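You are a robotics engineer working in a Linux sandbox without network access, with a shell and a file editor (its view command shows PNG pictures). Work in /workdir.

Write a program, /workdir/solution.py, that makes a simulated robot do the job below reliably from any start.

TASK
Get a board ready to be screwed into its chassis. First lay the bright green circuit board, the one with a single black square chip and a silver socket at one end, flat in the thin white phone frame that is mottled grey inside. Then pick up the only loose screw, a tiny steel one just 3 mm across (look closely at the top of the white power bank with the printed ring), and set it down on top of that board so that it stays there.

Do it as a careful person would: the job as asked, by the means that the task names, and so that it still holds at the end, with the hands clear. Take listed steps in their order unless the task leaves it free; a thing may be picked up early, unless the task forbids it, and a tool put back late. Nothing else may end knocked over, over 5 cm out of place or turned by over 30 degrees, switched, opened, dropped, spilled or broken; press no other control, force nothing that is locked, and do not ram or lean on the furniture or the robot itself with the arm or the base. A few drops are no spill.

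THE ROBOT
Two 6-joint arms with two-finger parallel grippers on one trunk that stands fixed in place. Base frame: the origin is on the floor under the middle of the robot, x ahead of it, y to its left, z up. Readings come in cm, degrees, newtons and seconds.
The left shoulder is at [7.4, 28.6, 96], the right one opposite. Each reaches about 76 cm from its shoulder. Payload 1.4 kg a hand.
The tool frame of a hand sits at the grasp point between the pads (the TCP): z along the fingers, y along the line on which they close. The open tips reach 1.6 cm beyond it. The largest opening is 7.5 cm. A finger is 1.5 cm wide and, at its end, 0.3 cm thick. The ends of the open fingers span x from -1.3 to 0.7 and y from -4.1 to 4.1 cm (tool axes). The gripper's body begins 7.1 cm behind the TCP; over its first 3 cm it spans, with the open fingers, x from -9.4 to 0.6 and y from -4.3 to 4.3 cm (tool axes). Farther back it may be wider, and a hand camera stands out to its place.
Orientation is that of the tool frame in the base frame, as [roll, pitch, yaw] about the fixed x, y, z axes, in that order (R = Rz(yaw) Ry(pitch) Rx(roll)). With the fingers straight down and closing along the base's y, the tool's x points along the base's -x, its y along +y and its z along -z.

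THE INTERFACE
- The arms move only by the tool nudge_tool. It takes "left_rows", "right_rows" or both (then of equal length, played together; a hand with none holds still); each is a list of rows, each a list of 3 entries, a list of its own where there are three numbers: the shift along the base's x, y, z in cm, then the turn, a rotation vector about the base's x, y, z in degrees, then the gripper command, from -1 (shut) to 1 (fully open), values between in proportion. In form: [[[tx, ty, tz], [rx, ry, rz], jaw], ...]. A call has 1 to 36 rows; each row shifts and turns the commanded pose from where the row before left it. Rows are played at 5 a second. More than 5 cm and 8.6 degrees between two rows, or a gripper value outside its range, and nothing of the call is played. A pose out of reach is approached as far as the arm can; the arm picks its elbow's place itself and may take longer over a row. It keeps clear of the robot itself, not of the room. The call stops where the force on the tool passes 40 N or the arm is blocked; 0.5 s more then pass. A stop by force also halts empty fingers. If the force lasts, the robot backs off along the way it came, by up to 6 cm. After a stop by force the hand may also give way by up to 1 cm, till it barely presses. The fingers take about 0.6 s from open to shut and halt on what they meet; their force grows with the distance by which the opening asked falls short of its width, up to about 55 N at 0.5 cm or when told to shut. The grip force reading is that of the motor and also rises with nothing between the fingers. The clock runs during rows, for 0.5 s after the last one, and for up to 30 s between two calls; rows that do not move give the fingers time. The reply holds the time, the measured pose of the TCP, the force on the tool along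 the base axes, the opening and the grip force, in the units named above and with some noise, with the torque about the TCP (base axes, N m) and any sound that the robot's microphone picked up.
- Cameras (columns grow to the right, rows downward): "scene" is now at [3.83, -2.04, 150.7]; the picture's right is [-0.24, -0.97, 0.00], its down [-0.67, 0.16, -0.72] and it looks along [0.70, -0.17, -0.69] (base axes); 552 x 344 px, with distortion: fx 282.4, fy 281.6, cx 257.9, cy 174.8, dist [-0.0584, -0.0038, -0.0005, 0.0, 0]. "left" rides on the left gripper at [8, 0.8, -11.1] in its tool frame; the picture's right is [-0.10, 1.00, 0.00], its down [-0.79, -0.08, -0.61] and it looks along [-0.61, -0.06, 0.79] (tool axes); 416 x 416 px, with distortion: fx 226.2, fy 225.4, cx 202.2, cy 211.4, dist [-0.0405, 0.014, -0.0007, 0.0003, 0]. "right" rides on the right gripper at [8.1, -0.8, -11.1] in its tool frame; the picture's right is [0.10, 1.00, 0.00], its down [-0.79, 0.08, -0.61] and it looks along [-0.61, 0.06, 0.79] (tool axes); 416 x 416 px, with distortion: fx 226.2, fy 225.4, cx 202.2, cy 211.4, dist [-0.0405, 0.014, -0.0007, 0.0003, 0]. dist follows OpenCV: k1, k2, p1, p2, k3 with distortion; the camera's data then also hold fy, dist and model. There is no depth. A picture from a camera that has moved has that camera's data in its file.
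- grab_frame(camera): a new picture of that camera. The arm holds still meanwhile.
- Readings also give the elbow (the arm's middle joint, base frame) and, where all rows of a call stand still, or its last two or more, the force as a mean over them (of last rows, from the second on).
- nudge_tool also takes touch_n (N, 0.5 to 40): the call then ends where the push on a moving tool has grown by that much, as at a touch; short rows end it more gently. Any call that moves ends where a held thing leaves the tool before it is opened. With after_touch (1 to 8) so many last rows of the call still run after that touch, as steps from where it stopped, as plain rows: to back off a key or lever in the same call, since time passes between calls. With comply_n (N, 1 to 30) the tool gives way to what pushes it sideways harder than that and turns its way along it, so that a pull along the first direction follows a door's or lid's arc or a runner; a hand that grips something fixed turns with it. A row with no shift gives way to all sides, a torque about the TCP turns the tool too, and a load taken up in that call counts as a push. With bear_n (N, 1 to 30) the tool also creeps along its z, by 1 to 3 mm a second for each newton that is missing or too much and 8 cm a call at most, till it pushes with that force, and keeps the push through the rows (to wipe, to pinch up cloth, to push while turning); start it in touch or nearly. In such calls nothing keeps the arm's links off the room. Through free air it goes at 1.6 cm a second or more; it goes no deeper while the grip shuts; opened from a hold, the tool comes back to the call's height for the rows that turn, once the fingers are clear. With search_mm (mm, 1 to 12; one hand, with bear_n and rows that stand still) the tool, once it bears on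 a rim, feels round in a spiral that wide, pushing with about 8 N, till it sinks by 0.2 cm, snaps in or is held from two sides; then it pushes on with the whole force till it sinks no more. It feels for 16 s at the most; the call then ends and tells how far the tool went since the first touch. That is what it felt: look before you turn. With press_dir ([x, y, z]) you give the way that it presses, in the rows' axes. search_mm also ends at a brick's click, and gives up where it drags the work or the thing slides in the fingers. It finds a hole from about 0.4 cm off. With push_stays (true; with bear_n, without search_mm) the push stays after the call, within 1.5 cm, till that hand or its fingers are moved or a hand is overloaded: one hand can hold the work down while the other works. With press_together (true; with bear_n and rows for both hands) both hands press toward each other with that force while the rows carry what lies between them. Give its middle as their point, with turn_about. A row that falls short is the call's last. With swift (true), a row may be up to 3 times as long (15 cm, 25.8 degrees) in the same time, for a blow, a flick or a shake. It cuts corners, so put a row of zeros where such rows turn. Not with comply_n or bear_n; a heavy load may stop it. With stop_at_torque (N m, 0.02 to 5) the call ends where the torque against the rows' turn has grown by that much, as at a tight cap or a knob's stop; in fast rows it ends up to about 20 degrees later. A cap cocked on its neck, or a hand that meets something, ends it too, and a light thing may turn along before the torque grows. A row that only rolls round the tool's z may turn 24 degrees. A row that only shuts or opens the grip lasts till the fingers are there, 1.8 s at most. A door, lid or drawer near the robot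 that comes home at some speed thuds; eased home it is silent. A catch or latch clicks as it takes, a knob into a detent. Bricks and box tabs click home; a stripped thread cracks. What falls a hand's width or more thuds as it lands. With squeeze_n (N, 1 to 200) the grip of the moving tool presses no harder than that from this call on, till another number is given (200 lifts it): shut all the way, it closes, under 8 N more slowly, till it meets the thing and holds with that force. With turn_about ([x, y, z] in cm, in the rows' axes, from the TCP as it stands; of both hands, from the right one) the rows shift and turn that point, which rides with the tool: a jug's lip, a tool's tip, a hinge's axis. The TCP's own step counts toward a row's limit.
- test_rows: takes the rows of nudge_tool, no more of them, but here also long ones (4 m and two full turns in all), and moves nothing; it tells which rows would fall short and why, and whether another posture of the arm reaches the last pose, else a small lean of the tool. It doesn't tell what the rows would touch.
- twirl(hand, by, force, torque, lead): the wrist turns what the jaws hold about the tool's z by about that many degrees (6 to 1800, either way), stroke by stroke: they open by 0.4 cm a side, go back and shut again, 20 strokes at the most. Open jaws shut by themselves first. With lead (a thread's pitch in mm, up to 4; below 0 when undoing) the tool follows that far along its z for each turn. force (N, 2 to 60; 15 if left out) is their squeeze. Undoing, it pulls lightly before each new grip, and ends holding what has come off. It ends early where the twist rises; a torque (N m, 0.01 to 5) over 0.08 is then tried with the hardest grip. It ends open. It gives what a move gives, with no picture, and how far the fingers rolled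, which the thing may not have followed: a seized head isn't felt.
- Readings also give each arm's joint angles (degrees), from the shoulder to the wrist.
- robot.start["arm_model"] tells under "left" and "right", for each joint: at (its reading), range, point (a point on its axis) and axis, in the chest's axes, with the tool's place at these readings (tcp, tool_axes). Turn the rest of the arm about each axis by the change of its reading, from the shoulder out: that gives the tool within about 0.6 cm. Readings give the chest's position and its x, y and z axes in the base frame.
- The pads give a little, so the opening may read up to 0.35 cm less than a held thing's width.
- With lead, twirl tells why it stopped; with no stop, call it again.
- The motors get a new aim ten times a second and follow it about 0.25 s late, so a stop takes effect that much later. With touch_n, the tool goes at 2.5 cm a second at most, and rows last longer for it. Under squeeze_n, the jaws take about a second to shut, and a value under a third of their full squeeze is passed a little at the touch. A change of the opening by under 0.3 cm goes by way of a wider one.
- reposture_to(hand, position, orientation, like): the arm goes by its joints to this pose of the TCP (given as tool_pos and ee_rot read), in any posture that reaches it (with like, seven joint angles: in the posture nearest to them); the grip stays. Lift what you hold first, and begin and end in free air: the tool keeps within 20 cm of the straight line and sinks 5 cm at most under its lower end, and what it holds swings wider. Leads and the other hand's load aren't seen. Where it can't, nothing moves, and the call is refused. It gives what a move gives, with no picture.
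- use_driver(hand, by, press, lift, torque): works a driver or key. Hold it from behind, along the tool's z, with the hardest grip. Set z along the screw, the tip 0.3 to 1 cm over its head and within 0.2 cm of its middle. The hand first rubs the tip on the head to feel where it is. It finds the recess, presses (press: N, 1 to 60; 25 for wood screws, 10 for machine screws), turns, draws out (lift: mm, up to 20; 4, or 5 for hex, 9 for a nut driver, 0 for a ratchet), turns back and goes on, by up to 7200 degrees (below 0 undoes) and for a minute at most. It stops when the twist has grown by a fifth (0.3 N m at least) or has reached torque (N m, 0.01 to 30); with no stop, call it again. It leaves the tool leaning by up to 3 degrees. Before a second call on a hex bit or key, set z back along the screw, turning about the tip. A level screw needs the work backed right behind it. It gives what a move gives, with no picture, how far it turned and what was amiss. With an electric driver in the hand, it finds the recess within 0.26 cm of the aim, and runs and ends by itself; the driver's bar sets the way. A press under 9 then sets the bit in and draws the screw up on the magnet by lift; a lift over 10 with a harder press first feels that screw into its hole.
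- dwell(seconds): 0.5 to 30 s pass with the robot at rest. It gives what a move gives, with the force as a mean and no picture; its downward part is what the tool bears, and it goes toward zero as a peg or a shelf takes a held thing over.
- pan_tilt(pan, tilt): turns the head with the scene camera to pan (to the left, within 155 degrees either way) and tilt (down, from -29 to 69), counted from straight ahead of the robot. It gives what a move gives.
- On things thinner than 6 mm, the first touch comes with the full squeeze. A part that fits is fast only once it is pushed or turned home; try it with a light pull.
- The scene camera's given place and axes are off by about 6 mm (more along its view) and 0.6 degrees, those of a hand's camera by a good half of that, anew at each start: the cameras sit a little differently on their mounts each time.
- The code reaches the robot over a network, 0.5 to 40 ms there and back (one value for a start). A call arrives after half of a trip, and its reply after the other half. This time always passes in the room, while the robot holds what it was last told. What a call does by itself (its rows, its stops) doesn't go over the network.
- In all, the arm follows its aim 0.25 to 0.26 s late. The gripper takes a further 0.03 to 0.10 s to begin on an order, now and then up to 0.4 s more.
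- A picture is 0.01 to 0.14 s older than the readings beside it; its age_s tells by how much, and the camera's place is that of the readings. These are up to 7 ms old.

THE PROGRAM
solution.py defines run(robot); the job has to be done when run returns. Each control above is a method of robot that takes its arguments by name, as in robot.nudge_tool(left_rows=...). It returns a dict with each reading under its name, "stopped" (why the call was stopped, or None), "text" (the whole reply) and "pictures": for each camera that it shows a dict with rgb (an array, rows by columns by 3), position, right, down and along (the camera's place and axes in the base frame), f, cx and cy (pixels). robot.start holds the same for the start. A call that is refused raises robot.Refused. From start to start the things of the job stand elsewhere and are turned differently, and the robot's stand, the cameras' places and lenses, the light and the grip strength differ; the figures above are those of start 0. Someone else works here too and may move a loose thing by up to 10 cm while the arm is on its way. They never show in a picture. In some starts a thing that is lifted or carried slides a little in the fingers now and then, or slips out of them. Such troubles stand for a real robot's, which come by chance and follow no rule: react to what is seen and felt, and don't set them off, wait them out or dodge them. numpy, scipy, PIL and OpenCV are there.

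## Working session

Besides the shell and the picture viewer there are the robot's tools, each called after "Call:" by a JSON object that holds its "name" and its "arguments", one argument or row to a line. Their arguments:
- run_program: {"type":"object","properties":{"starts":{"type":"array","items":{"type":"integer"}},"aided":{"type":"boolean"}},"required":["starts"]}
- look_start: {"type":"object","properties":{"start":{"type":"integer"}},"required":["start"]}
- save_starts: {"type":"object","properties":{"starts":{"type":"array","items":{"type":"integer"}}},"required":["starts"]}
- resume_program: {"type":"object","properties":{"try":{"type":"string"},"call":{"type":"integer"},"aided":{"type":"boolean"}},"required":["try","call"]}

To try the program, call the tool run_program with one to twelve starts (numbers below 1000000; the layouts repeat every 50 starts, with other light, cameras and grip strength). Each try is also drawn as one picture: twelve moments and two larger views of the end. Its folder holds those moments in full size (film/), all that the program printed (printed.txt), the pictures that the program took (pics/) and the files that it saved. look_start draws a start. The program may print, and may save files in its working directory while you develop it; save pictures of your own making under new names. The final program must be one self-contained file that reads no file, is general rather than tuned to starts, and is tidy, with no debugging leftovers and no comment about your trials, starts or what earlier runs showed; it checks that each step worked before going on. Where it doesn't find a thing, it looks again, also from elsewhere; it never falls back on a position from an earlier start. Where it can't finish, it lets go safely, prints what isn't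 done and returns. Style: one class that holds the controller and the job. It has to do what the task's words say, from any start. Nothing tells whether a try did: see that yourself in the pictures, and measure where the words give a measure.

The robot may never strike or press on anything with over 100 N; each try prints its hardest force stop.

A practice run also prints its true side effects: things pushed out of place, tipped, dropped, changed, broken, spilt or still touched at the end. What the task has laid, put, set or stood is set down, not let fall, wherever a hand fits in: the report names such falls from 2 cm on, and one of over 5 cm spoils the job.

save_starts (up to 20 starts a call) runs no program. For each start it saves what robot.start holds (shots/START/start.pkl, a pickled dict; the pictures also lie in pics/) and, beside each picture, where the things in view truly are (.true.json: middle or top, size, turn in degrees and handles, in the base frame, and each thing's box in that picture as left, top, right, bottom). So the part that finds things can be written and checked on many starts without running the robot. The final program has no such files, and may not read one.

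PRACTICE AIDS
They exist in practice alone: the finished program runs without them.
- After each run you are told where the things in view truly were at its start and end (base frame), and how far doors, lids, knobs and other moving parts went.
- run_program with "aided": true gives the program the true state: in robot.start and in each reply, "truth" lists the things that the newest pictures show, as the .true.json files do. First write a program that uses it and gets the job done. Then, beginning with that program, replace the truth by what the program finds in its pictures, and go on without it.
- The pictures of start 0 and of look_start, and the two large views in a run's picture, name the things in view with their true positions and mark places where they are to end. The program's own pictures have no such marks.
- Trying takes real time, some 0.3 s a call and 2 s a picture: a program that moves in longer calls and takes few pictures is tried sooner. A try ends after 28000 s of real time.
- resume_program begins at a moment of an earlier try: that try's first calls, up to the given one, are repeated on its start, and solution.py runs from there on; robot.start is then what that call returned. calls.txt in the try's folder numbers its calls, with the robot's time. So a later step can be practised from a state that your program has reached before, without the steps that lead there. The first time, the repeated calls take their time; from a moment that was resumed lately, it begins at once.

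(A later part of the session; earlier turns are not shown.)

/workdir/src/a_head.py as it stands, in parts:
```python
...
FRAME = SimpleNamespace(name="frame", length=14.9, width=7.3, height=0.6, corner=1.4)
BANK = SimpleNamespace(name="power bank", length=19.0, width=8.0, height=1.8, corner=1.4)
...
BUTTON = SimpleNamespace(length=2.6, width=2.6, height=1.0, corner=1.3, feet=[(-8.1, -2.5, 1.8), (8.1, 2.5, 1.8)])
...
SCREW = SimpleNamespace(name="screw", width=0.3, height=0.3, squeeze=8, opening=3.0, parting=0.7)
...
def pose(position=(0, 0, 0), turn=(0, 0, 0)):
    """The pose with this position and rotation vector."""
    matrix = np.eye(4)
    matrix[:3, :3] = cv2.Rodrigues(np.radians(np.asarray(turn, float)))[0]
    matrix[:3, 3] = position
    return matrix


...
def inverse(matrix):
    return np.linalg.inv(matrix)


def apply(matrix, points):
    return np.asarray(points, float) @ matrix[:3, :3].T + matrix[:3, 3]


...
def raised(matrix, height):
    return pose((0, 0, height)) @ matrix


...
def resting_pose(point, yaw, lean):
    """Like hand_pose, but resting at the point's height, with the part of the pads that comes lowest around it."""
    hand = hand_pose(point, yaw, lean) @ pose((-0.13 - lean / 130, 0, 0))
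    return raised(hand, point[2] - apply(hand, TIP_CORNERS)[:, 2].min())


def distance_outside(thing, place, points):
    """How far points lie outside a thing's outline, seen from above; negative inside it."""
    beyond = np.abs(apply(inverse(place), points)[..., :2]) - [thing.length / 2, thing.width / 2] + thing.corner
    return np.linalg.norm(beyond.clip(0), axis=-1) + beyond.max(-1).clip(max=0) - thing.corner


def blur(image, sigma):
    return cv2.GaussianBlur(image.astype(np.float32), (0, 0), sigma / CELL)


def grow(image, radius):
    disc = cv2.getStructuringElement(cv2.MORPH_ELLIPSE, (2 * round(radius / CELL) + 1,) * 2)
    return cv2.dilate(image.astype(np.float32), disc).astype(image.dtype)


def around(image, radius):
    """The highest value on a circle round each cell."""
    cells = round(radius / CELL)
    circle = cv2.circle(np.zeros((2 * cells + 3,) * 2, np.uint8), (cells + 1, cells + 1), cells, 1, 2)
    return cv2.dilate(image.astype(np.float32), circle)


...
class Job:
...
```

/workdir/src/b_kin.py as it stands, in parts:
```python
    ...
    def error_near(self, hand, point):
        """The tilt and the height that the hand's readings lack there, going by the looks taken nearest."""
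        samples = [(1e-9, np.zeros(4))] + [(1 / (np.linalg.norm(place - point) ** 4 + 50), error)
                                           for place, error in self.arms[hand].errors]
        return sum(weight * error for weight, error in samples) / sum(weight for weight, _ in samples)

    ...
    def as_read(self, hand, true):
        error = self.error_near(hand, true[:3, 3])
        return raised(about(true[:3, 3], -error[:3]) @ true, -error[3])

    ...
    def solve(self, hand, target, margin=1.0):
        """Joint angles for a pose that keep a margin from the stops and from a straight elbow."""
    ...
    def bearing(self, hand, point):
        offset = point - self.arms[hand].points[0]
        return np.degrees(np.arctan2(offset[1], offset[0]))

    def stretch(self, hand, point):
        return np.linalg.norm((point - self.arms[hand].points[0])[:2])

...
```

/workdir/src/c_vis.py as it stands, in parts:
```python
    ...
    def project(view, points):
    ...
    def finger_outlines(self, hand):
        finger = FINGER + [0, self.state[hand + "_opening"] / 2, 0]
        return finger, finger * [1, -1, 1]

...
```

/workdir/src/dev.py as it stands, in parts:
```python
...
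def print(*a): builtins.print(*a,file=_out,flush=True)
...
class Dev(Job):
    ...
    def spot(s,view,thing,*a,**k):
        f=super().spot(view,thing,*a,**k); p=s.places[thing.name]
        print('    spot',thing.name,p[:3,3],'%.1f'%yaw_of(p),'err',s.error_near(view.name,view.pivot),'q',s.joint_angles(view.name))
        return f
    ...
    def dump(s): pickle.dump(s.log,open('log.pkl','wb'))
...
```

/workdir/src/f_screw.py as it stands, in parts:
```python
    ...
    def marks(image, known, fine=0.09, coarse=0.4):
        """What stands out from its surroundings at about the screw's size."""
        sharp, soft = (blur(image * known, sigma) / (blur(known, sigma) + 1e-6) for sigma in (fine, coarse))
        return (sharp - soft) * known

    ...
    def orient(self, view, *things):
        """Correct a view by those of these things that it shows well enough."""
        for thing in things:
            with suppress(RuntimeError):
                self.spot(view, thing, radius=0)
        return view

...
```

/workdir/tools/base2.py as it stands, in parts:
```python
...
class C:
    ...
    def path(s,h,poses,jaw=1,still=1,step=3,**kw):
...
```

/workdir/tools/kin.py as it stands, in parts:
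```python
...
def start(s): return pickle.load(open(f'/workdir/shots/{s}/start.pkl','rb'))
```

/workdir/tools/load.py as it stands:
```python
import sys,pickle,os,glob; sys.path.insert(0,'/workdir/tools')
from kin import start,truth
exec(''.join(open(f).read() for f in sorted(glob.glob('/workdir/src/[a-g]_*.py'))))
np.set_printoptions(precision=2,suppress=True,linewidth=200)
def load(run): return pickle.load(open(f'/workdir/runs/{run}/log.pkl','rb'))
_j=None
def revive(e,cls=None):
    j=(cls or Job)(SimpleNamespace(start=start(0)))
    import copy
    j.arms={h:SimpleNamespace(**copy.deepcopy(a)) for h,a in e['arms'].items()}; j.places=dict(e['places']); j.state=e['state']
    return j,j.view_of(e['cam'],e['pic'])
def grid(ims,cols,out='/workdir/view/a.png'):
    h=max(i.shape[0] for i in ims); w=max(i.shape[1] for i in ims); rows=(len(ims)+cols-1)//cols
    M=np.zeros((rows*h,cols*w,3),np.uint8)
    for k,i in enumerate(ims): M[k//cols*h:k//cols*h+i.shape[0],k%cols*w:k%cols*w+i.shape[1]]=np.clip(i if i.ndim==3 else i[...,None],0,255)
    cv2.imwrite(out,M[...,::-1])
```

```bash
cd /workdir && cat > /tmp/k6.py <<'E'
import sys; sys.path.insert(0,'/workdir/tools')
from load import *
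ims=[]; cache={}
for a in sys.argv[2:]:
    run,k=a.split('#'); run=sys.argv[1]+'_start'+run
    if run not in cache: cache[run]=load(run)
    e=cache[run][int(k)]; im=e['pic']['rgb'].astype(np.float32); j,v=revive(e)
    j.support=BANK if e['support']==BANK.name else None; j.screw=e['screw']; j.orient(v,BANK)
    c=j.project(v,j.screw[None])[0].round().astype(int); c=c.clip(36,379); r=36
    crop=im[c[1]-r:c[1]+r,c[0]-r:c[0]+r]; crop=255*(crop/np.percentile(crop,99.5)).clip(0,1); crop=cv2.resize(crop,None,fx=4,fy=4,interpolation=cv2.INTER_CUBIC)
    tf=lambda P:tuple(((j.project(v,np.array([P]))[0]-c+r+.5)*4).round().astype(int).tolist())
    for f in j.finger_outlines(e['cam']):
        for p in apply(v.hand,f): cv2.circle(crop,tf(p),1,(0,255,0),-1)
    cv2.circle(crop,tf(j.screw),22,(255,200,0),1)
    cv2.putText(crop,a+' '+e['cam'][0],(2,12),0,.45,(255,0,0),1); ims.append(crop)
grid(ims,5)
E
python3 /tmp/k6.py 050 86#19 86#25 86#26 86#27 86#28 86#29 131#19 131#25 87#17 87#57 82#16 82#30 83#15 84#15 89#16; grep -E "PICKED|sighted|look#|jaw 0.9" runs/050_start87/out.txt | grep -B3 PICKED | sed -E 's/board\[[^]]*\][^ ]*//; s/ lag .* op / op /' | cut -c1-100
```

```text
  look#17 left t=155  screw[52.9, 11.9, 77.9]/-90.0/0
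    sighted miss [-0.07 -0.08 -0.16]
    jaw 0.9 l true [53.61 12.65 78.13] op 0.91 0.5  157.4
    PICKED lean 22 l true [53.66 12.63 78.12] op 0.0 44.9  158.7
--
  look#59 left t=509 
    sighted miss [-0.17  0.04 -0.06]
    jaw 0.9 l true [54.37 12.81 78.17] op 1.03 0.1  511.4
    PICKED lean 24 l true [54.41 12.83 78.21] op 0.0 36.8  512.7
--
  look#95 left t=802 
    sighted miss [-0.11  0.   -0.04]
    jaw 0.9 l true [54.64 12.63 78.1 ] op 0.84 0.0  803.9
    PICKED lean 22 l true [54.8  12.59 78.18] op 0.0 44.4  805.0
--
  look#106 left t=955 
    sighted miss [-0.04  0.15 -0.13]
    jaw 0.9 l true [54.94 12.75 78.1 ] op 1.01 0.7  957.9
    PICKED lean 22 l true [54.96 12.75 78.1 ] op 0.02 22.8  959.4
--
  look#117 left t=1119 
    sighted miss [-0.05  0.08 -0.07]
    jaw 0.9 l true [55.18 12.57 78.11] op 0.82 0.0  1121.2
    PICKED lean 26 l true [55.19 12.57 78.11] op 0.1 3.7  1127.1
--
  look#126 right t=1253 
    sighted miss [ 0.12  0.19 -0.01]
    jaw 0.9 r true [46.62 -1.37 76.17] op 1.06 0.0  1256.1
    PICKED lean 14 r true [46.66 -1.38 76.15] op 0.0 32.0  1257.5
--
  look#129 right t=1288 
    sighted miss [0.18 0.11 0.03]
    jaw 0.9 r true [46.55 -1.21 76.08] op 1.01 0.1  1290.2
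    PICKED lean 14 r true [46.57 -1.2  76.09] op 0.0 42.5  1291.8
```

View /workdir/view/a.png

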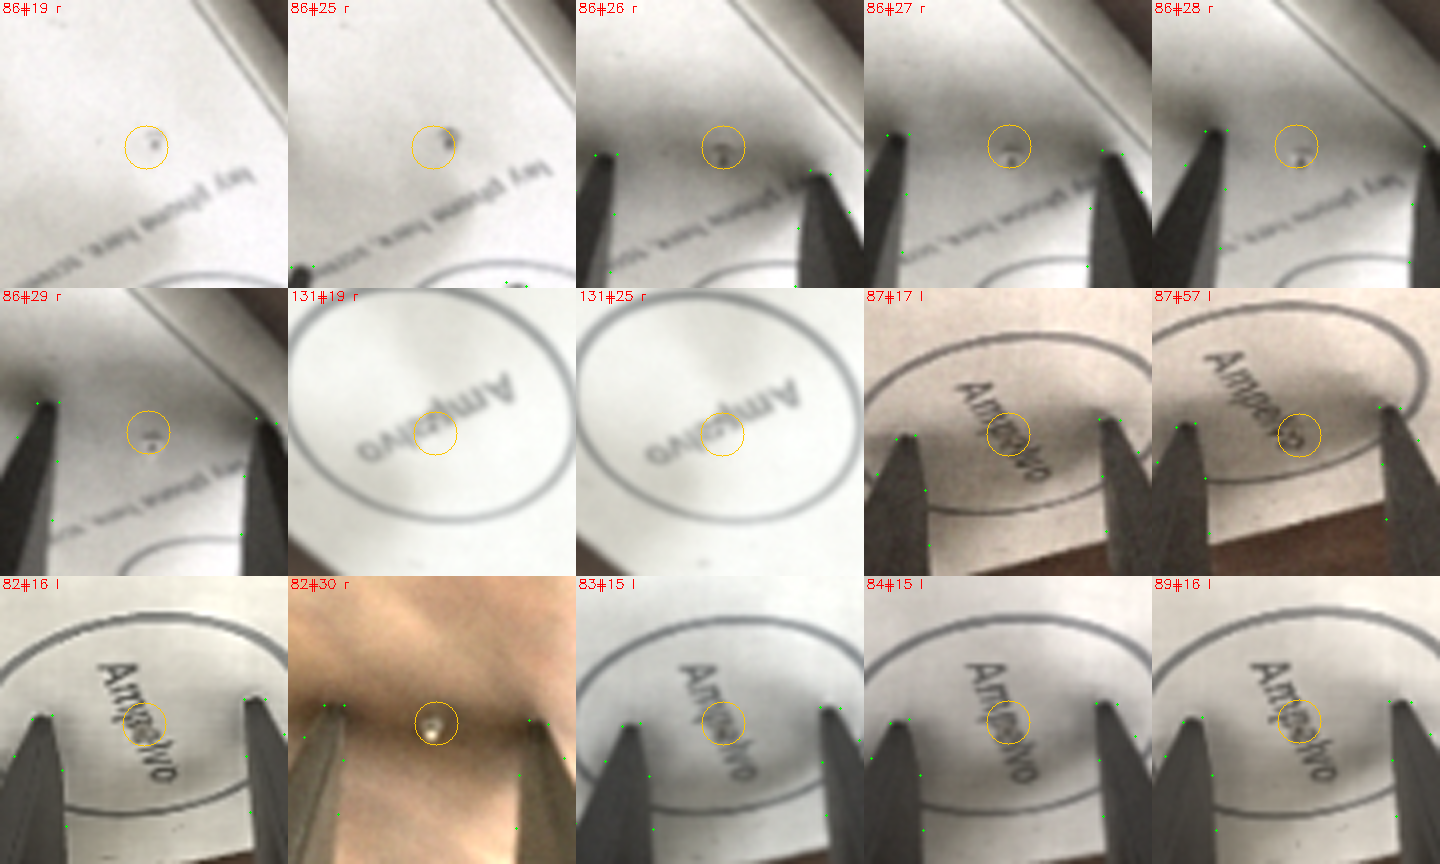

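```bash
cd /workdir && cat > /tmp/r1.py <<'E'
import sys; sys.path.insert(0,'/workdir/tools')
from load import *
e=load('050_start87')[15]; j,v=revive(e); print(j.error_near('left',np.array([53,12,78.])), j.arms['left'].range.tolist())
for P in ([53.7,12.6,77.8],[53.2,17.2,77.8],[54.9,12.7,77.8]):
  P=np.array(P)
  print(P,j.stretch('left',P))
  for turn in (0,30,60,90):
    print('  turn',turn,[ (l,(lambda q: None if q is None else (int(q[2]),int(q[3])))(j.solve('left',j.as_read('left',resting_pose(P,j.bearing('left',P)+turn,l)),3))) for l in range(10,30,2)])
E
python3 /tmp/r1.py; cat > /tmp/lean.py <<'E'
import glob,re,collections
C=collections.defaultdict(list)
for d in sorted(glob.glob('runs/04[2-9]*')+glob.glob('runs/05*')):
    try: L=open(d+'/out.txt').read().splitlines()
    except: continue
    for i,l in enumerate(L):
        if 'PICKED lean' in l:
            lean=int(l.split()[2]); w,f=map(float,l.split(' op ')[1].split()[:2]); z=float(l.split('true')[1].split(']')[0].split()[-1])
            if z>77.3:
                nx=[x for x in L[i+1:] if x.startswith('FOUND')]
                if nx: C[lean].append(('W' if w>.15 else 't')+nx[0].split()[-1][:2])
for k in sorted(C): print(k,collections.Counter(C[k]))
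E
python3 /tmp/lean.py
```

```text
[-0.92 -9.86  0.    0.19] [[-148.0, 173.0], [-88.0, 118.0], [2.0, 175.0], [-88.0, 88.0], [2.0, 178.0], [-118.0, 118.0]]
[53.7 12.6 77.8] 50.774501474657534
  turn 0 [(10, None), (12, None), (14, None), (16, (29, 70)), (18, (40, 63)), (20, (47, 57)), (22, (53, 52)), (24, (59, 47)), (26, (64, 43)), (28, (68, 39))]
  turn 30 [(10, None), (12, None), (14, None), (16, None), (18, (35, 67)), (20, (43, 62)), (22, (49, 57)), (24, (54, 53)), (26, (59, 49)), (28, (63, 45))]
  turn 60 [(10, None), (12, None), (14, None), (16, None), (18, None), (20, None), (22, (30, 75)), (24, (35, 71)), (26, (40, 68)), (28, (43, 65))]
  turn 90 [(10, None), (12, None), (14, None), (16, None), (18, None), (20, None), (22, None), (24, None), (26, None), (28, None)]
[53.2 17.2 77.8] 48.90480548984936
  turn 0 [(10, None), (12, (30, 73)), (14, (40, 66)), (16, (47, 61)), (18, (54, 56)), (20, (59, 52)), (22, (64, 47)), (24, (68, 43)), (26, (72, 39)), (28, (76, 35))]
  turn 30 [(10, None), (12, (28, 76)), (14, (38, 69)), (16, (45, 64)), (18, (51, 60)), (20, (55, 56)), (22, (60, 52)), (24, (64, 48)), (26, (68, 45)), (28, (72, 41))]
  turn 60 [(10, None), (12, None), (14, (31, 78)), (16, (36, 74)), (18, (40, 71)), (20, (44, 69)), (22, (47, 66)), (24, (50, 64)), (26, (53, 62)), (28, (56, 60))]
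  turn 90 [(10, None), (12, None), (14, None), (16, None), (18, None), (20, None), (22, None), (24, None), (26, None), (28, None)]
[54.9 12.7 77.8] 51.870029882389694
  turn 0 [(10, None), (12, None), (14, None), (16, None), (18, None), (20, (38, 62)), (22, (46, 56)), (24, (52, 51)), (26, (58, 46)), (28, (63, 41))]
  turn 30 [(10, None), (12, None), (14, None), (16, None), (18, None), (20, (31, 68)), (22, (40, 62)), (24, (46, 57)), (26, (52, 52)), (28, (57, 48))]
  turn 60 [(10, None), (12, None), (14, None), (16, None), (18, None), (20, None), (22, None), (24, None), (26, None), (28, (32, 71))]
  turn 90 [(10, None), (12, None), (14, None), (16, None), (18, None), (20, None), (22, None), (24, None), (26, None), (28, None)]
8 Counter({'tNo': 12, 'tbo': 10, 'WNo': 8, 'tba': 5, 'Wbo': 4, 'Wba': 2})
10 Counter({'tbo': 2, 'WNo': 1, 'Wbo': 1})
12 Counter({'tbo': 3, 'WNo': 1})
14 Counter({'tbo': 9, 'tNo': 3, 'Wba': 2, 'tba': 1, 'Wbo': 1, 'WNo': 1})
16 Counter({'tNo': 5, 'tba': 1})
18 Counter({'tNo': 1, 'Wbo': 1, 'Wba': 1})
19 Counter({'tNo': 4, 'WNo': 2})
22 Counter({'tba': 3})
24 Counter({'tba': 1})
26 Counter({'tNo': 1})
```

```bash
cd /workdir && awk "/look#16 /{p=1} /look#18 /{p=0} p" runs/050_start87/out.txt | cut -c1-200; awk "/look#58 /{p=1} /look#60 /{p=0} p" runs/050_start87/out.txt | cut -c1-200;  awk "/look#116 /{p=1} /look#118 /{p=0} p" runs/050_start87/out.txt | cut -c1-200; grep -o "screw\[[^]]*\][^ ]*" runs/050_start87/out.txt | uniq
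```

```text
  look#16 left t=144 board[57.6, -8.4, 76.9]/-167.0/0
    spot power bank [53.62 10.8  76.  ] 89.9 err [-0.37 -8.49  0.    0.72] q [19.1 58.9 59.4 47.1 87.9  0.2]
    specks bank 9.3@[53.5 12.6] 7.3@[55.5 11.5] 5.1@[50.3  3.4]
    sighted miss [-0.58  0.2   0.08]
    poised l true [53.66 12.56 78.51] lag [-0.28  0.06 -0.71] [ 0.2  0.6 -0.1] F [1.6, -0.7, -1.3] op 2.98 0.2  148.8
    trace z-floor/aim-floor 2.11/1.60 1.87/1.25 1.74/0.90 1.76/0.55 1.75/0.20 1.82/1.22
    down l true [53.54 12.54 78.24] lag [ 0.19 -0.15  0.6 ] [-0.3 -0.6 -0.1] F [5.5, -1.8, 2.1] op 2.98 0.1  155.0
  look#17 left t=155 board[57.6, -8.4, 76.9]/-167.0/0 screw[52.9, 11.9, 77.9]/-90.0/0
    spot power bank [53.61 10.77 76.  ] 89.8 err [-0.21 -8.31  0.    0.67] q [19.3 58.1 60.6 47.5 87.6  0.2]
    specks bank 9.8@[53.6 12.6] 4.9@[54.6 12.8] 4.6@[54.3  2.1]
    sighted miss [-0.07 -0.08 -0.16]
    landed miss [-0.02 -0.07  0.17] [ 0.3  0.2 -0.2] l true [53.54 12.54 78.19] lag [ 0.19 -0.15  0.6 ] [-0.3 -0.6 -0.1] F [5.5, -1.8, 2.1] op 2.98 0.1  155.0
    jaw 0.9 l true [53.61 12.65 78.13] lag [ 0.26 -0.04  0.54] [ 0.  -0.6 -0.1] F [-1.57, 0.91, 1.65] op 0.91 0.5  157.4
    jaw 0.0 l true [53.66 12.63 78.12] lag [ 0.31 -0.06  0.53] [ 0.2 -0.7 -0. ] F [-3.3, 1.52, 1.3] op 0.0 44.9  158.7
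    PICKED lean 22 l true [53.66 12.63 78.12] lag [ 0.31 -0.06  0.53] [ 0.2 -0.7 -0. ] F [-3.3, 1.52, 1.3] op 0.0 44.9  158.7
  look#58 left t=490 board[57.7, -8.5, 76.9]/-167.0/0
    spot power bank [53.65 10.91 76.  ] 90.3 err [-0.58 -8.6   0.    0.79] q [18.9 57.8 61.6 44.6 88.5  0.5]
    specks bank 13.0@[54.4 12.9] 6.9@[55.5 12.2] 6.8@[54.5  2.2]
    sighted miss [-0.4   0.09 -0.04]
    poised l true [53.95 12.65 78.94] lag [ 0.58  0.42 -0.31] [ 0.5 -0.5 -0. ] F [-0.6, 0.2, -2.5] op 2.98 0.1  501.8
    trace z-floor/aim-floor 2.25/1.60 2.08/1.25 1.71/0.90 1.73/0.55 1.74/0.20 1.97/1.21 1.68/0.96
    down l true [54.37 12.81 78.13] lag [ 0.9  -0.02  0.73] [-0.2 -1.8  0.1] F [-4.8, 1.1, 1.0] op 2.98 0.0  508.8
  look#59 left t=509 board[57.7, -8.5, 76.9]/-167.0/0
    spot power bank [53.6  10.91 76.  ] 90.3 err [-0.62 -8.57  0.    0.83] q [19.  56.9 63.7 42.9 88.3  0.4]
    specks bank 8.3@[55.4 11.8] 6.6@[54.4 13. ] 6.2@[50.3  3.5]
    sighted miss [-0.17  0.04 -0.06]
    landed miss [ 0.14 -0.01  0.12] [ 0.2 -1.  -0.1] l true [54.37 12.81 78.17] lag [ 0.9  -0.02  0.73] [-0.2 -1.8  0.1] F [-4.8, 1.1, 1.0] op 2.98 0.0  508.8
    jaw 0.9 l true [54.37 12.81 78.17] lag [ 0.9  -0.01  0.73] [-0.3 -1.8  0.1] F [-2.88, 0.54, 0.77] op 1.03 0.1  511.4
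    jaw 0.0 l true [54.41 12.83 78.21] lag [0.94 0.01 0.77] [-0.3 -1.8 -0. ] F [-4.09, 1.05, 1.44] op 0.0 36.8  512.7
    PICKED lean 24 l true [54.41 12.83 78.21] lag [0.94 0.01 0.77] [-0.3 -1.8 -0. ] F [-4.09, 1.05, 1.44] op 0.0 36.8  512.7
    jaw 0.7 l true [54.41 12.85 78.21] lag [0.94 0.02 0.77] [-0.2 -1.8  0. ] F [-3.63, 0.77, 1.03] op 0.62 0.0  514.1
  look#116 left t=1097 board[58.0, -8.6, 76.9]/-167.0/0
    spot power bank [53.77 10.64 76.  ] 89.9 err [-0.79 -8.53  0.    0.86] q [19.1 56.5 64.8 40.1 88.6  0.7]
    specks bank 10.7@[55.1 12.6] 6.5@[54.5  1.9] 5.6@[55.6 11.5]
    sighted miss [-0.37 -0.06  0.08]
    poised l true [54.29 12.66 78.76] lag [ 0.82  0.09 -0.5 ] [ 0.6 -0.7 -0.2] F [-1.7, 1.2, -1.5] op 3.0 0.1  1112.6
    trace z-floor/aim-floor 2.19/1.60 1.78/1.25 1.69/0.90 1.70/0.55 1.70/0.20 1.71/1.17
    down l true [54.74 12.67 78.17] lag [ 0.79 -0.11  0.54] [ 0.1 -0.9 -0.2] F [-5.8, 3.1, 1.1] op 3.0 0.1  1118.6
  look#117 left t=1119 board[58.0, -8.6, 76.9]/-167.0/0
    spot power bank [53.88 10.62 76.  ] 89.8 err [-0.81 -8.57  0.    0.84] q [19.  56.8 64.  41.7 88.5  0.3]
    specks bank 8.3@[54.8 12.6] 6.5@[54.7  1.9] 5.1@[55.7 11.6]
    sighted miss [-0.05  0.08 -0.07]
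    landed miss [0.04 0.07 0.08] [ 0.5 -0.  -0.1] l true [54.74 12.67 78.14] lag [ 0.79 -0.11  0.54] [ 0.1 -0.9 -0.2] F [-5.8, 3.1, 1.1] op 3.0 0.1  1118.6
    jaw 0.9 l true [55.18 12.57 78.11] lag [ 1.22 -0.21  0.5 ] [-0.1 -1.8 -0.1] F [-4.37, 1.54, 0.94] op 0.82 0.0  1121.2
    jaw 0.0 l true [55.19 12.57 78.11] lag [ 1.23 -0.21  0.5 ] [-0.1 -1.8 -0.1] F [-4.42, 1.4, 1.05] op 0.1 3.7  1127.1
    PICKED lean 26 l true [55.19 12.57 78.11] lag [ 1.23 -0.21  0.5 ] [-0.1 -1.8 -0.1] F [-4.42, 1.4, 1.05] op 0.1 3.7  1127.1
screw[52.9, 11.9, 77.9]/-90.0/0
screw[53.7, 12.1, 77.9]/-89.0/0
screw[53.6, 12.1, 77.9]/-89.0/0
screw[53.7, 11.9, 77.9]/-76.0/0
screw[54.2, 11.8, 77.9]/-81.0/0
screw[54.3, 11.9, 77.9]/-81.0/0
screw[46.5, -2.7, 76.1]/-98.0/0
screw[46.8, -2.7, 76.1]/-97.0/0
```

```bash
cd /workdir && cat tools/res.py tools/close.py | head -70; cat runs/050_start83/printed.txt | head; ls runs/050_start83 runs/050_start83/film; grep -l FINAL runs/*/out.txt | wc -l
```

```text
import sys,glob,re,pickle,numpy as np
# res.py runprefix [v]: board pose in the frame, screw in the board's axes (last logged truth), and the main events
for d in sorted(glob.glob(f'/workdir/runs/{sys.argv[1]}_*'),key=lambda d:int(d.split('start')[1])):
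    try: L=pickle.load(open(d+'/log.pkl','rb'))
    except Exception: print(d,'no log'); continue
    T={}; when=None
    for i,e in enumerate(L):
        T.update(e['truth'])
        if 'tiny loose screw' in e['truth']: when=i
    def loc(a,b):
        y=np.radians(b['yaw']); v=np.array(a['centre'])-b['centre']; return (v[0]*np.cos(y)+v[1]*np.sin(y),v[1]*np.cos(y)-v[0]*np.sin(y),v[2])
    s=''
    if 'charging board' in T:
        b,f=T['charging board'],T['white phone frame']
        s='board %.1f %.1f %.1f'%loc(b,f)+' yaw %.0f'%((b['yaw']-f['yaw']+90)%180-90)
        if when is not None: s+=' | screw %.1f %.1f %.1f'%loc(T['tiny loose screw'],b)+' tilt %s at look %d/%d'%(T['tiny loose screw']['tilt'],when,len(L)-1)
    print(d.split('/')[-1],s,'t=%.0f'%L[-1]['state']['clock'])
    o=open(d+'/out.txt').read().splitlines(); ev=[]
    for l in o:
        if re.match(r'^(Starting|Trouble|Not done|\w*Error|Traceback)',l): ev.append(l.replace('Starting afresh','!').replace('Trouble','!')[:90])
        elif len(sys.argv)>2 and l.startswith(('STANDUP','TOSS','STATE')): ev.append(l)
        elif len(sys.argv)>2 and 'PICKED' in l: ev.append(re.sub(r' true.* op',' op',l).strip())
    print('    '+' | '.join(ev)[:1500]) if ev else 0
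import sys; sys.path.insert(0,'/workdir/tools')
from load import *
import re
def crops(run):
  for d in sorted(glob.glob(f'/workdir/runs/{run}_*'),key=lambda d:int(d.split('start')[1])):
    o=open(d+'/out.txt').read(); L=load(d.split('/')[-1])
    for k in sorted({int(x) for x in re.findall(r'c#(\d+)',o)}):
        t=L[k]['truth'].get('tiny loose screw')
        if t: yield d,k,L[k],t
if __name__=='__main__':
  ims=[]
  for run in sys.argv[1:]:
    for d,k,e,t in crops(run):
        j,v=revive(e); c=j.project(v,np.array([e['screw']+[0,0,.1]]))[0].round().astype(int)
        P=np.pad(v.rgb,((40,40),(40,40),(0,0))); c=c.clip(0,415)+40
        w=P[c[1]-30:c[1]+30,c[0]-30:c[0]+30]; b=cv2.GaussianBlur(w[...,2]-.5*w[...,0],(0,0),2); y,x=np.unravel_index(b[8:-8,8:-8].argmax(),(44,44)); c=c+[x-22,y-22]
        im=P[c[1]-13:c[1]+13,c[0]-13:c[0]+13]; im=cv2.resize(255*(im/im.max())**.8,None,fx=5,fy=5,interpolation=cv2.INTER_CUBIC)
        cv2.putText(im,'%s#%d t%d'%(d.split('start')[1],k,t['tilt']),(2,12),0,.42,(255,255,0),1); cv2.putText(im,'%d,%d'%tuple(c-40),(2,126),0,.36,(255,255,0),1); ims.append(im)
  grid(ims,9)
runs/050_start83:
calls.txt
film
film.png
log.pkl
out.txt
pics
printed.txt
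solution.py

runs/050_start83/film:
00_0s.png
01_13s.png
02_28s.png
03_41s.png
04_59s.png
05_72s.png
06_90s.png
07_104s.png
08_126s.png
09_142s.png
10_171s.png
11_185s.png
65
```

```bash
cd /workdir && cat > /tmp/fz.py <<'E'
import sys; sys.path.insert(0,'/workdir/tools')
from load import *
import re
ims=[]
for d in sorted(glob.glob('/workdir/runs/0[45]*')):
    try: o=open(d+'/out.txt').read()
    except: continue
    if 'FINAL' not in o or 'Not done' in o: continue
    L=load(d.split('/')[-1]); e=L[-1]; t=e['truth'].get('tiny loose screw')
    j,v=revive(e); j.support=None; j.orient(v,FRAME)
    S=apply(j.places['frame']@inverse(e['places']['frame']),np.r_[e['screw'][:2],76.85])
    c=j.project(v,S[None])[0].round().astype(int)
    P=np.pad(v.rgb,((40,40),(40,40),(0,0))); c=c.clip(0,415)+40
    w=P[c[1]-20:c[1]+20,c[0]-20:c[0]+20]; b=cv2.GaussianBlur(w[...,0]-.6*w[...,1],(0,0),2); y,x=np.unravel_index(b[8:-8,8:-8].argmax(),(24,24)); c=c+[x-12,y-12]
    im=P[c[1]-11:c[1]+11,c[0]-11:c[0]+11]; im=cv2.resize(255*(im/im.max())**.8,None,fx=6,fy=6,interpolation=cv2.INTER_CUBIC)
    cv2.putText(im,'%s %s'%(d.split('/')[-1].replace('start',''),t and t['tilt']),(2,12),0,.42,(255,255,0),1); ims.append(im)
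grid(ims,11)
E
python3 /tmp/fz.py
```

```text
(no output)
```

View /workdir/view/a.png

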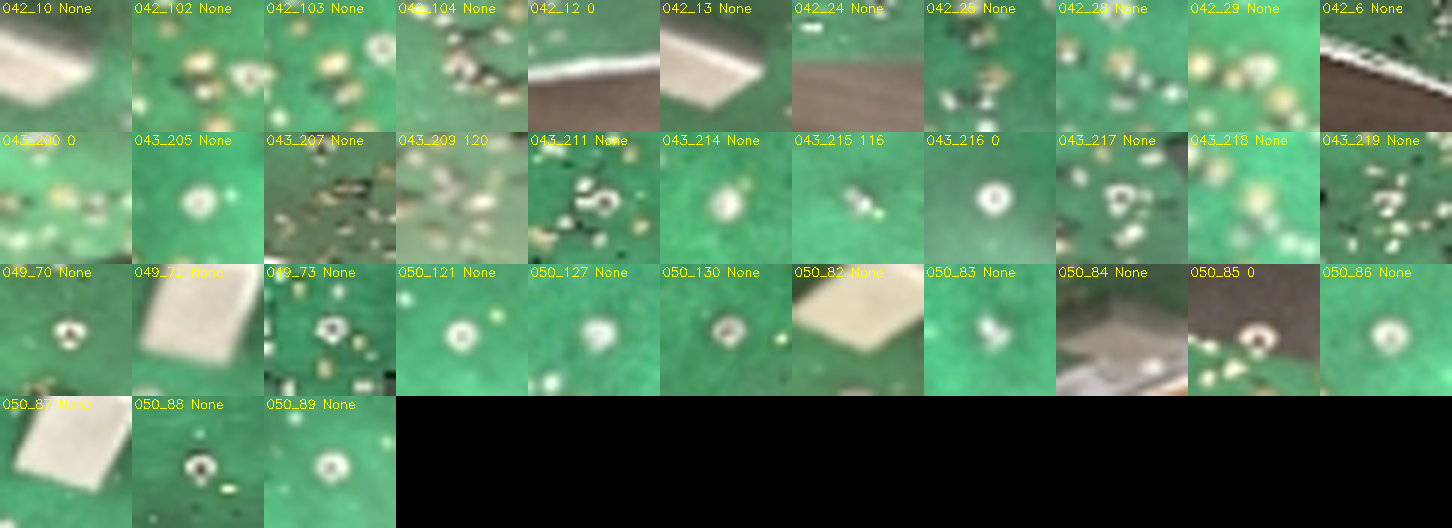

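```bash
cd /workdir && cat tools/evb.py tools/mkds.py | cut -c1-220; nproc
```

```text
import sys; sys.path.insert(0,'/workdir/tools')
from load import *
from multiprocessing import Pool
D=pickle.load(open('/tmp/ds.pkl','rb'))
J=Job(SimpleNamespace(start=start(0)))
def prep(d):
    v=SimpleNamespace(**vars(d['v'])); v.rgb=v.rgb.astype(np.float32); v.free=v.free.astype(np.float32); J.places=d['places']; return v
def one(k):
    d=D[k]; v=prep(d)
    try: P,S=J.specks_on_bank(v)
    except RuntimeError: return None
    dist=np.linalg.norm((P-d['screw'])[...,:2],axis=-1)
    G=S*(dist>.7); g=np.unravel_index(G.argmax(),G.shape); b=d['places']['power bank']
    if b[1,0]<0: b=b@pose(turn=(0,0,180))
    vis=J.sample(v.free,J.project(v,d['screw'][None]))[0]>.99
    return k,S[dist<.4].max(),G.max(),apply(inverse(b),P[g])[:2],apply(inverse(b),d['screw'])[:2],vis
if __name__=='__main__':
    K=[k for k,d in enumerate(D) if d['screw'] is not None and d['screw'][2]>77.3 and d['op']>1.5 and (d['ok'] or len(sys.argv)>1)]
    with Pool() as p: R=[r for r in p.map(one,K) if r]
    t=np.array([r[1] for r in R if r[5]]); g=np.array([r[2] for r in R])
    print(len(R),'true pct',np.percentile(t,[0,2,5,10,25,50]),'ghost pct',np.percentile(g,[50,75,90,95,98,100]))
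    for r in sorted([r for r in R if r[5]],key=lambda r:r[1])[:22]: print('T',r[0],D[r[0]]['run'],D[r[0]]['i'],D[r[0]]['v'].name,'%.1f'%r[1],r[4],D[r[0]]['tilt'],'h %.1f'%(D[r[0]]['v'].pivot[2]-77.8))
    for r in sorted(R,key=lambda r:-r[2])[:14]: print('G',r[0],D[r[0]]['run'],D[r[0]]['i'],'%.1f'%r[2],r[3],'true %.1f'%r[1],r[4])
import sys; sys.path.insert(0,'/workdir/tools')
from load import *
from multiprocessing import Pool
def one(r):
    try: L=load(r)
    except Exception: return []
    out=[]; T={}
    for i,e in enumerate(L):
        T.update({k:v for k,v in e['truth'].items()})
        if e['cam']=='scene' or 'power bank' not in e['places']: continue
        j,v=revive(e); t=e['truth'].get('tiny loose screw'); ok=False
        b=T.get('wireless power bank')
        if b is None: continue
        if np.linalg.norm(v.pivot[:2]-b['centre'][:2])<16:
            try: j.spot(v,BANK,radius=0); ok=True
            except RuntimeError: pass
        s=None
        if t is not None:
            B=pose((*b['centre'][:2],76),(0,0,b['yaw']+90)); P=j.places['power bank']
            if B[:2,0]@P[:2,0]<0: B=B@pose(turn=(0,0,180))
            s=apply(P@inverse(B),t['centre'])
        v.lens={k:x for k,x in v.lens.items() if k!='rgb'}; v.rgb=v.rgb.astype(np.uint8); v.free=v.free.astype(np.uint8); del v.green,v.brown
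        out.append(dict(run=r,i=i,v=v,places=dict(j.places),ok=ok,screw=s,tilt=t and t['tilt'],op=e['state'][e['cam']+'_opening'],last=T.get('tiny loose screw')))
    return out
R=[d.split('/')[-1] for d in sorted(glob.glob('/workdir/runs/0[2-9]*')) if sys.argv[1]<=d.split('/')[-1][:3]<=sys.argv[2]]
with Pool() as p: D=sum(p.map(one,R,1),[])
pickle.dump(D,open(sys.argv[3],'wb')); print(len(D),sum(d['ok'] for d in D),sum(d['screw'] is not None for d in D))
2
```

```bash
cd /workdir && cat > /tmp/mk2.py <<'E'
import sys; sys.path.insert(0,'/workdir/tools')
from load import *
import re
from multiprocessing import Pool
def one(r):
    try: L=load(r); o=open(f'/workdir/runs/{r}/out.txt').read().splitlines()
    except Exception: return []
    ks=[];k=0
    for l in o:
        m=re.search(r'look#(\d+)',l)
        if m: k=int(m[1])
        if 'specks bank' in l: ks.append(k)
    tr=[(i,e['truth']['tiny loose screw']) for i,e in enumerate(L) if 'tiny loose screw' in e['truth']]
    bk=[(i,e['truth']['wireless power bank']) for i,e in enumerate(L) if 'wireless power bank' in e['truth']]
    jaws=[];k=0
    for l in o:
        m=re.search(r'look#(\d+)',l)
        if m: k=int(m[1])
        if 'jaw 0.9' in l: jaws.append(k)
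    out=[]
    for k in ks[:14]:
        p=[(i,t) for i,t in tr if i<=k]
        if not p: continue
        i,t=p[-1]
        if any(i<=x<k for x in jaws) or t['centre'][2]<77.5 or t['centre'][2]>78.1: continue
        b=[t for i,t in bk if i<=k][-1]
        j,v=revive(L[k]); ok=False
        try: j.spot(v,BANK,radius=0); ok=True
        except RuntimeError: continue
        B=pose((*b['centre'][:2],76),(0,0,b['yaw']+90)); P=j.places['power bank']
        if B[:2,0]@P[:2,0]<0: B=B@pose(turn=(0,0,180))
        s=apply(P@inverse(B),t['centre'])
        v.lens={k:x for k,x in v.lens.items() if k!='rgb'}; v.rgb=v.rgb.astype(np.uint8); v.free=v.free.astype(np.uint8); del v.green,v.brown
        out.append(dict(run=r,i=k,v=v,places=dict(j.places),ok=ok,screw=s,tilt=t['tilt'],op=L[k]['state'][L[k]['cam']+'_opening']))
    return out
R=[d.split('/')[-1] for d in sorted(glob.glob('/workdir/runs/0[2-9]*')) if d.split('/')[-1][:3]>='040']
with Pool() as p: D=sum(p.map(one,R,1),[])
pickle.dump(D,open('/tmp/ds2.pkl','wb')); print(len(D))
E
time python3 /tmp/mk2.py
cat > /tmp/ev2.py <<'E'
import sys; sys.path.insert(0,'/workdir/tools')
from load import *
from multiprocessing import Pool
D=pickle.load(open('/tmp/ds2.pkl','rb'))
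J=Job(SimpleNamespace(start=start(0)))
def parts(self,view):
        bank = self.places[BANK.name]
        chart = self.chart(view, raised(bank, BANK.height + SCREW.height / 2), BANK.length + 1, BANK.width + 1)
        known = chart.known & (distance_outside(BANK, bank, chart.points) < 0)
        for button in apply(bank, BUTTON.feet):
            known &= np.linalg.norm(chart.points - button, axis=-1) > 0.65
        shade = blur(chart.green * known, 0.1)
        black = known & (blur(chart.green, 0.15) < np.median(shade[known]) - 1.3)
        dim = chart.green * known < grow(shade, 0.75) - 0.45
        white = ~grow(~known | black | (blur(dim, 0.4) > 0.35), 0.25)
        warm, dark = self.marks(chart.red - chart.blue, white), -self.marks(chart.green, white)
        score = warm - dark * (warm * dark).sum() / (dark * dark).sum()
        z = score / (1.48 * np.median(np.abs(score[white])))
        return chart.points,z,dark,white
def one(k):
    d=D[k]; v=SimpleNamespace(**vars(d['v'])); v.rgb=v.rgb.astype(np.float32); v.free=v.free.astype(np.float32); J.places=d['places']
    P,z,dark,white=parts(J,v); dist=np.linalg.norm((P-d['screw'])[...,:2],axis=-1)
    if not white[dist<.1].all(): return None
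    f=lambda s:s-.6*around(s,.75).clip(0)
    lone=(dark-2*around(dark,.5).clip(0)).clip(0)
    a=z*np.clip(dark/.15,0,1); b=z*np.clip(dark/.1,0,1); c=z*np.clip(dark/.06,0,1)
    out=[]
    for S in (f(a),f(b),f(c),f(a)+30*lone,f(b)+30*lone,f(b)+60*lone):
        out+=[S[dist<.6].max(),S[(dist>.8)&(dist<2)].max(),S[dist>.8].max()]
    return [k,v.pivot[2]-77.8,d['op'],v.name=='left',*out]
if __name__=='__main__':
    with Pool() as p: R=np.array([r for r in p.map(one,range(len(D))) if r])
    for name,m in (('search',R[:,2]>5),('hover',(R[:,2]<5)&(R[:,1]>1.5)),('touch',(R[:,2]<5)&(R[:,1]<1.5))):
        print(name,m.sum())
        for i in range(6):
            t,l,g=R[m,4+3*i],R[m,5+3*i],R[m,6+3*i]
            print('  ',i,'true',np.percentile(t,[0,3,10,50]),'local',np.percentile(l,[50,90,100]),'ghost',np.percentile(g,[50,90,100]),'lost l/g',(t<l).sum(),(t<g).sum())
    for r in R[np.argsort(R[:,4])[:22]]: print(D[int(r[0])]['run'],D[int(r[0])]['i'],np.round(r[1:4],1),np.round(r[4::3],1))
E
time python3 /tmp/ev2.py
```

```text
568
search 93
   0 true [ 6.5  11.23 13.83 19.89] local [2.48 3.46 4.62] ghost [3.36 4.71 7.28] lost l/g 0 0
   1 true [ 6.5  11.18 13.79 19.76] local [2.64 3.65 4.62] ghost [ 4.16  5.76 10.92] lost l/g 0 0
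   2 true [ 6.5  11.18 13.79 19.76] local [2.61 3.66 4.62] ghost [ 5.61  7.5  11.56] lost l/g 0 0
   3 true [ 8.65 11.31 13.92 20.38] local [2.48 3.46 4.62] ghost [4.52 5.79 8.27] lost l/g 0 0
   4 true [ 8.65 11.24 13.88 20.38] local [2.64 3.65 4.62] ghost [ 5.63  7.5  11.91] lost l/g 0 0
   5 true [11.13 11.39 14.08 20.56] local [2.64 3.65 4.62] ghost [ 7.68  9.64 12.91] lost l/g 0 0
hover 203
   0 true [-0.1   0.57  4.   19.39] local [ 2.13  3.54 13.02] ghost [ 3.55  6.21 33.78] lost l/g 19 19
   1 true [-0.13  0.75  3.83 19.37] local [ 2.39  3.64 14.43] ghost [ 4.07  6.89 33.78] lost l/g 19 20
   2 true [-0.13  0.75  3.77 19.37] local [ 2.39  3.8  13.98] ghost [ 4.9   7.59 33.78] lost l/g 19 23
   3 true [-0.1   0.57  4.64 20.56] local [ 2.17  3.62 13.02] ghost [ 5.29  7.47 48.65] lost l/g 17 21
   4 true [-0.13  0.75  4.58 20.51] local [ 2.49  3.72 14.43] ghost [ 5.95  9.12 48.65] lost l/g 18 21
   5 true [-0.13  0.75  5.26 22.5 ] local [ 2.5   3.94 14.43] ghost [ 9.15 11.77 63.53] lost l/g 18 22
touch 260
   0 true [-0.    5.58  8.71 15.36] local [ 3.5   6.56 10.01] ghost [ 5.1   7.85 11.64] lost l/g 2 6
   1 true [-0.    5.75  8.78 15.3 ] local [ 3.96  6.7  12.83] ghost [ 5.55  7.96 12.83] lost l/g 4 11
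   2 true [-0.    5.52  8.64 15.14] local [ 4.38  7.09 12.82] ghost [ 5.75  8.   12.82] lost l/g 8 15
   3 true [ 1.07  5.65  9.   15.73] local [ 3.66  6.61 10.01] ghost [ 5.73  8.13 14.09] lost l/g 2 7
   4 true [ 0.76  6.22  8.93 15.82] local [ 4.13  6.88 12.83] ghost [ 6.06  8.95 14.14] lost l/g 4 12
   5 true [ 1.37  6.22  9.22 16.01] local [ 4.41  7.32 13.63] ghost [ 8.23 11.6  16.59] lost l/g 3 16
047_start68 4 [3.9 3.1 1. ] [-0.1 -0.1 -0.1 -0.1 -0.1 -0.1]
050_start86 29 [0.7 3.  0. ] [-0.  -0.  -0.   1.1  0.8  2.1]
041_start24 3 [3.4 3.  1. ] [-0. -0. -0.  0.  0.  0.]
041_start19 3 [3.6 3.  1. ] [ 0.  0. -0.  0.  0.  0.]
044_start17 4 [3.7 3.  1. ] [ 0.  -0.1 -0.1  0.  -0.1 -0.1]
044_start2 4 [3.8 3.  1. ] [0.1 0.2 0.2 0.1 0.2 0.2]
043_start207 12 [3.9 3.1 1. ] [0.4 0.5 0.5 0.4 0.5 0.5]
043_start215 12 [3.7 3.  1. ] [0.6 0.7 0.7 0.6 0.7 0.7]
050_start131 49 [3.8 3.  0. ] [0.6 0.9 1.  0.6 0.9 0.9]
041_start28 3 [3.9 3.  1. ] [0.7 1.  0.9 0.7 1.  1. ]
044_start11 4 [3.5 2.9 1. ] [1.  1.6 1.6 1.  1.6 1.6]
046_start3 4 [3.7 3.  1. ] [1.1 1.2 1.2 1.1 1.2 1.2]
047_start68 5 [3.5 3.1 1. ] [1.2 1.3 1.3 1.2 1.3 1.3]
044_start35 4 [3.5 3.1 1. ] [1.2 1.4 1.4 1.2 1.4 1.4]
050_start131 37 [3.8 3.1 0. ] [1.3 1.8 1.9 1.3 1.8 1.8]
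041_start13 3 [3.9 3.  1. ] [1.4 1.5 1.4 1.4 1.5 1.5]
040_start28 4 [4.1 3.  1. ] [1.6 1.4 1.3 1.6 1.4 1.4]
046_start3 5 [3.6 3.  1. ] [1.6 1.6 1.6 1.6 1.6 1.6]
050_start86 19 [3.6 3.  0. ] [1.6 2.2 2.2 5.  5.5 8.9]
050_start86 27 [0.6 3.  0. ] [1.9 1.4 0.8 1.9 1.4 1.4]
050_start131 43 [4. 3. 0.] [2.3 2.8 2.8 2.3 2.8 2.8]
050_start86 28 [0.7 3.  0. ] [2.4 3.2 3.  2.4 3.2 3.2]
real	0m35.164s
user	1m4.869s
sys	0m3.156s

real	0m12.971s
user	0m22.151s
sys	0m2.069s
```

```bash
cd /workdir && cat > /tmp/ev3.py <<'E'
import glob,re,collections,numpy as np
C=collections.defaultdict(list)
for d in sorted(glob.glob('runs/0[45]*')):
    try: L=open(d+'/out.txt').read().splitlines()
    except: continue
    op={'l':7.5,'r':7.5}; seen=collections.defaultdict(list)
    for i,l in enumerate(L):
        m=re.search(r'look#(\d+) (\w)',l)
        if m: h=m[2]
        m=re.search(r'jaw (\d\.\d) (\w)',l)
        if m: op[m[2]]=float(m[1])
        if 'specks bank' in l and op[h]==3.0: seen[h].append(float(l.split()[2].split('@')[0]))
    for h,v in seen.items(): C[h].append((d[5:].replace('start',''),round(np.median(v))))
print('r',C['r']); print('l',sorted(x[1] for x in C['l']))
E
python3 /tmp/ev3.py; grep -h PLAN runs/050*/out.txt runs/04[23]*/out.txt | awk '{print $2,$3}' | sort | uniq -c
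```

```text
r [('043_215', 6), ('049_71', 3), ('049_77', 3), ('050_131', 3), ('050_86', 4)]
l [4, 8, 9, 9, 9, 10, 10, 11, 11, 11, 12, 12, 12, 12, 13, 13, 13, 13, 13, 13, 14, 14, 14, 14, 15, 15, 15, 15, 15, 15, 15, 16, 16, 16, 16, 16, 16, 16, 16, 16, 17, 17, 17, 17, 17, 17, 18, 18, 18, 19, 19, 19, 19, 20, 20, 20, 20, 21, 21, 21, 21, 21, 21, 21, 21, 21, 22, 22, 22, 23, 23, 23, 23, 24, 26]
     43 left board
     18 left power
     25 right board
```

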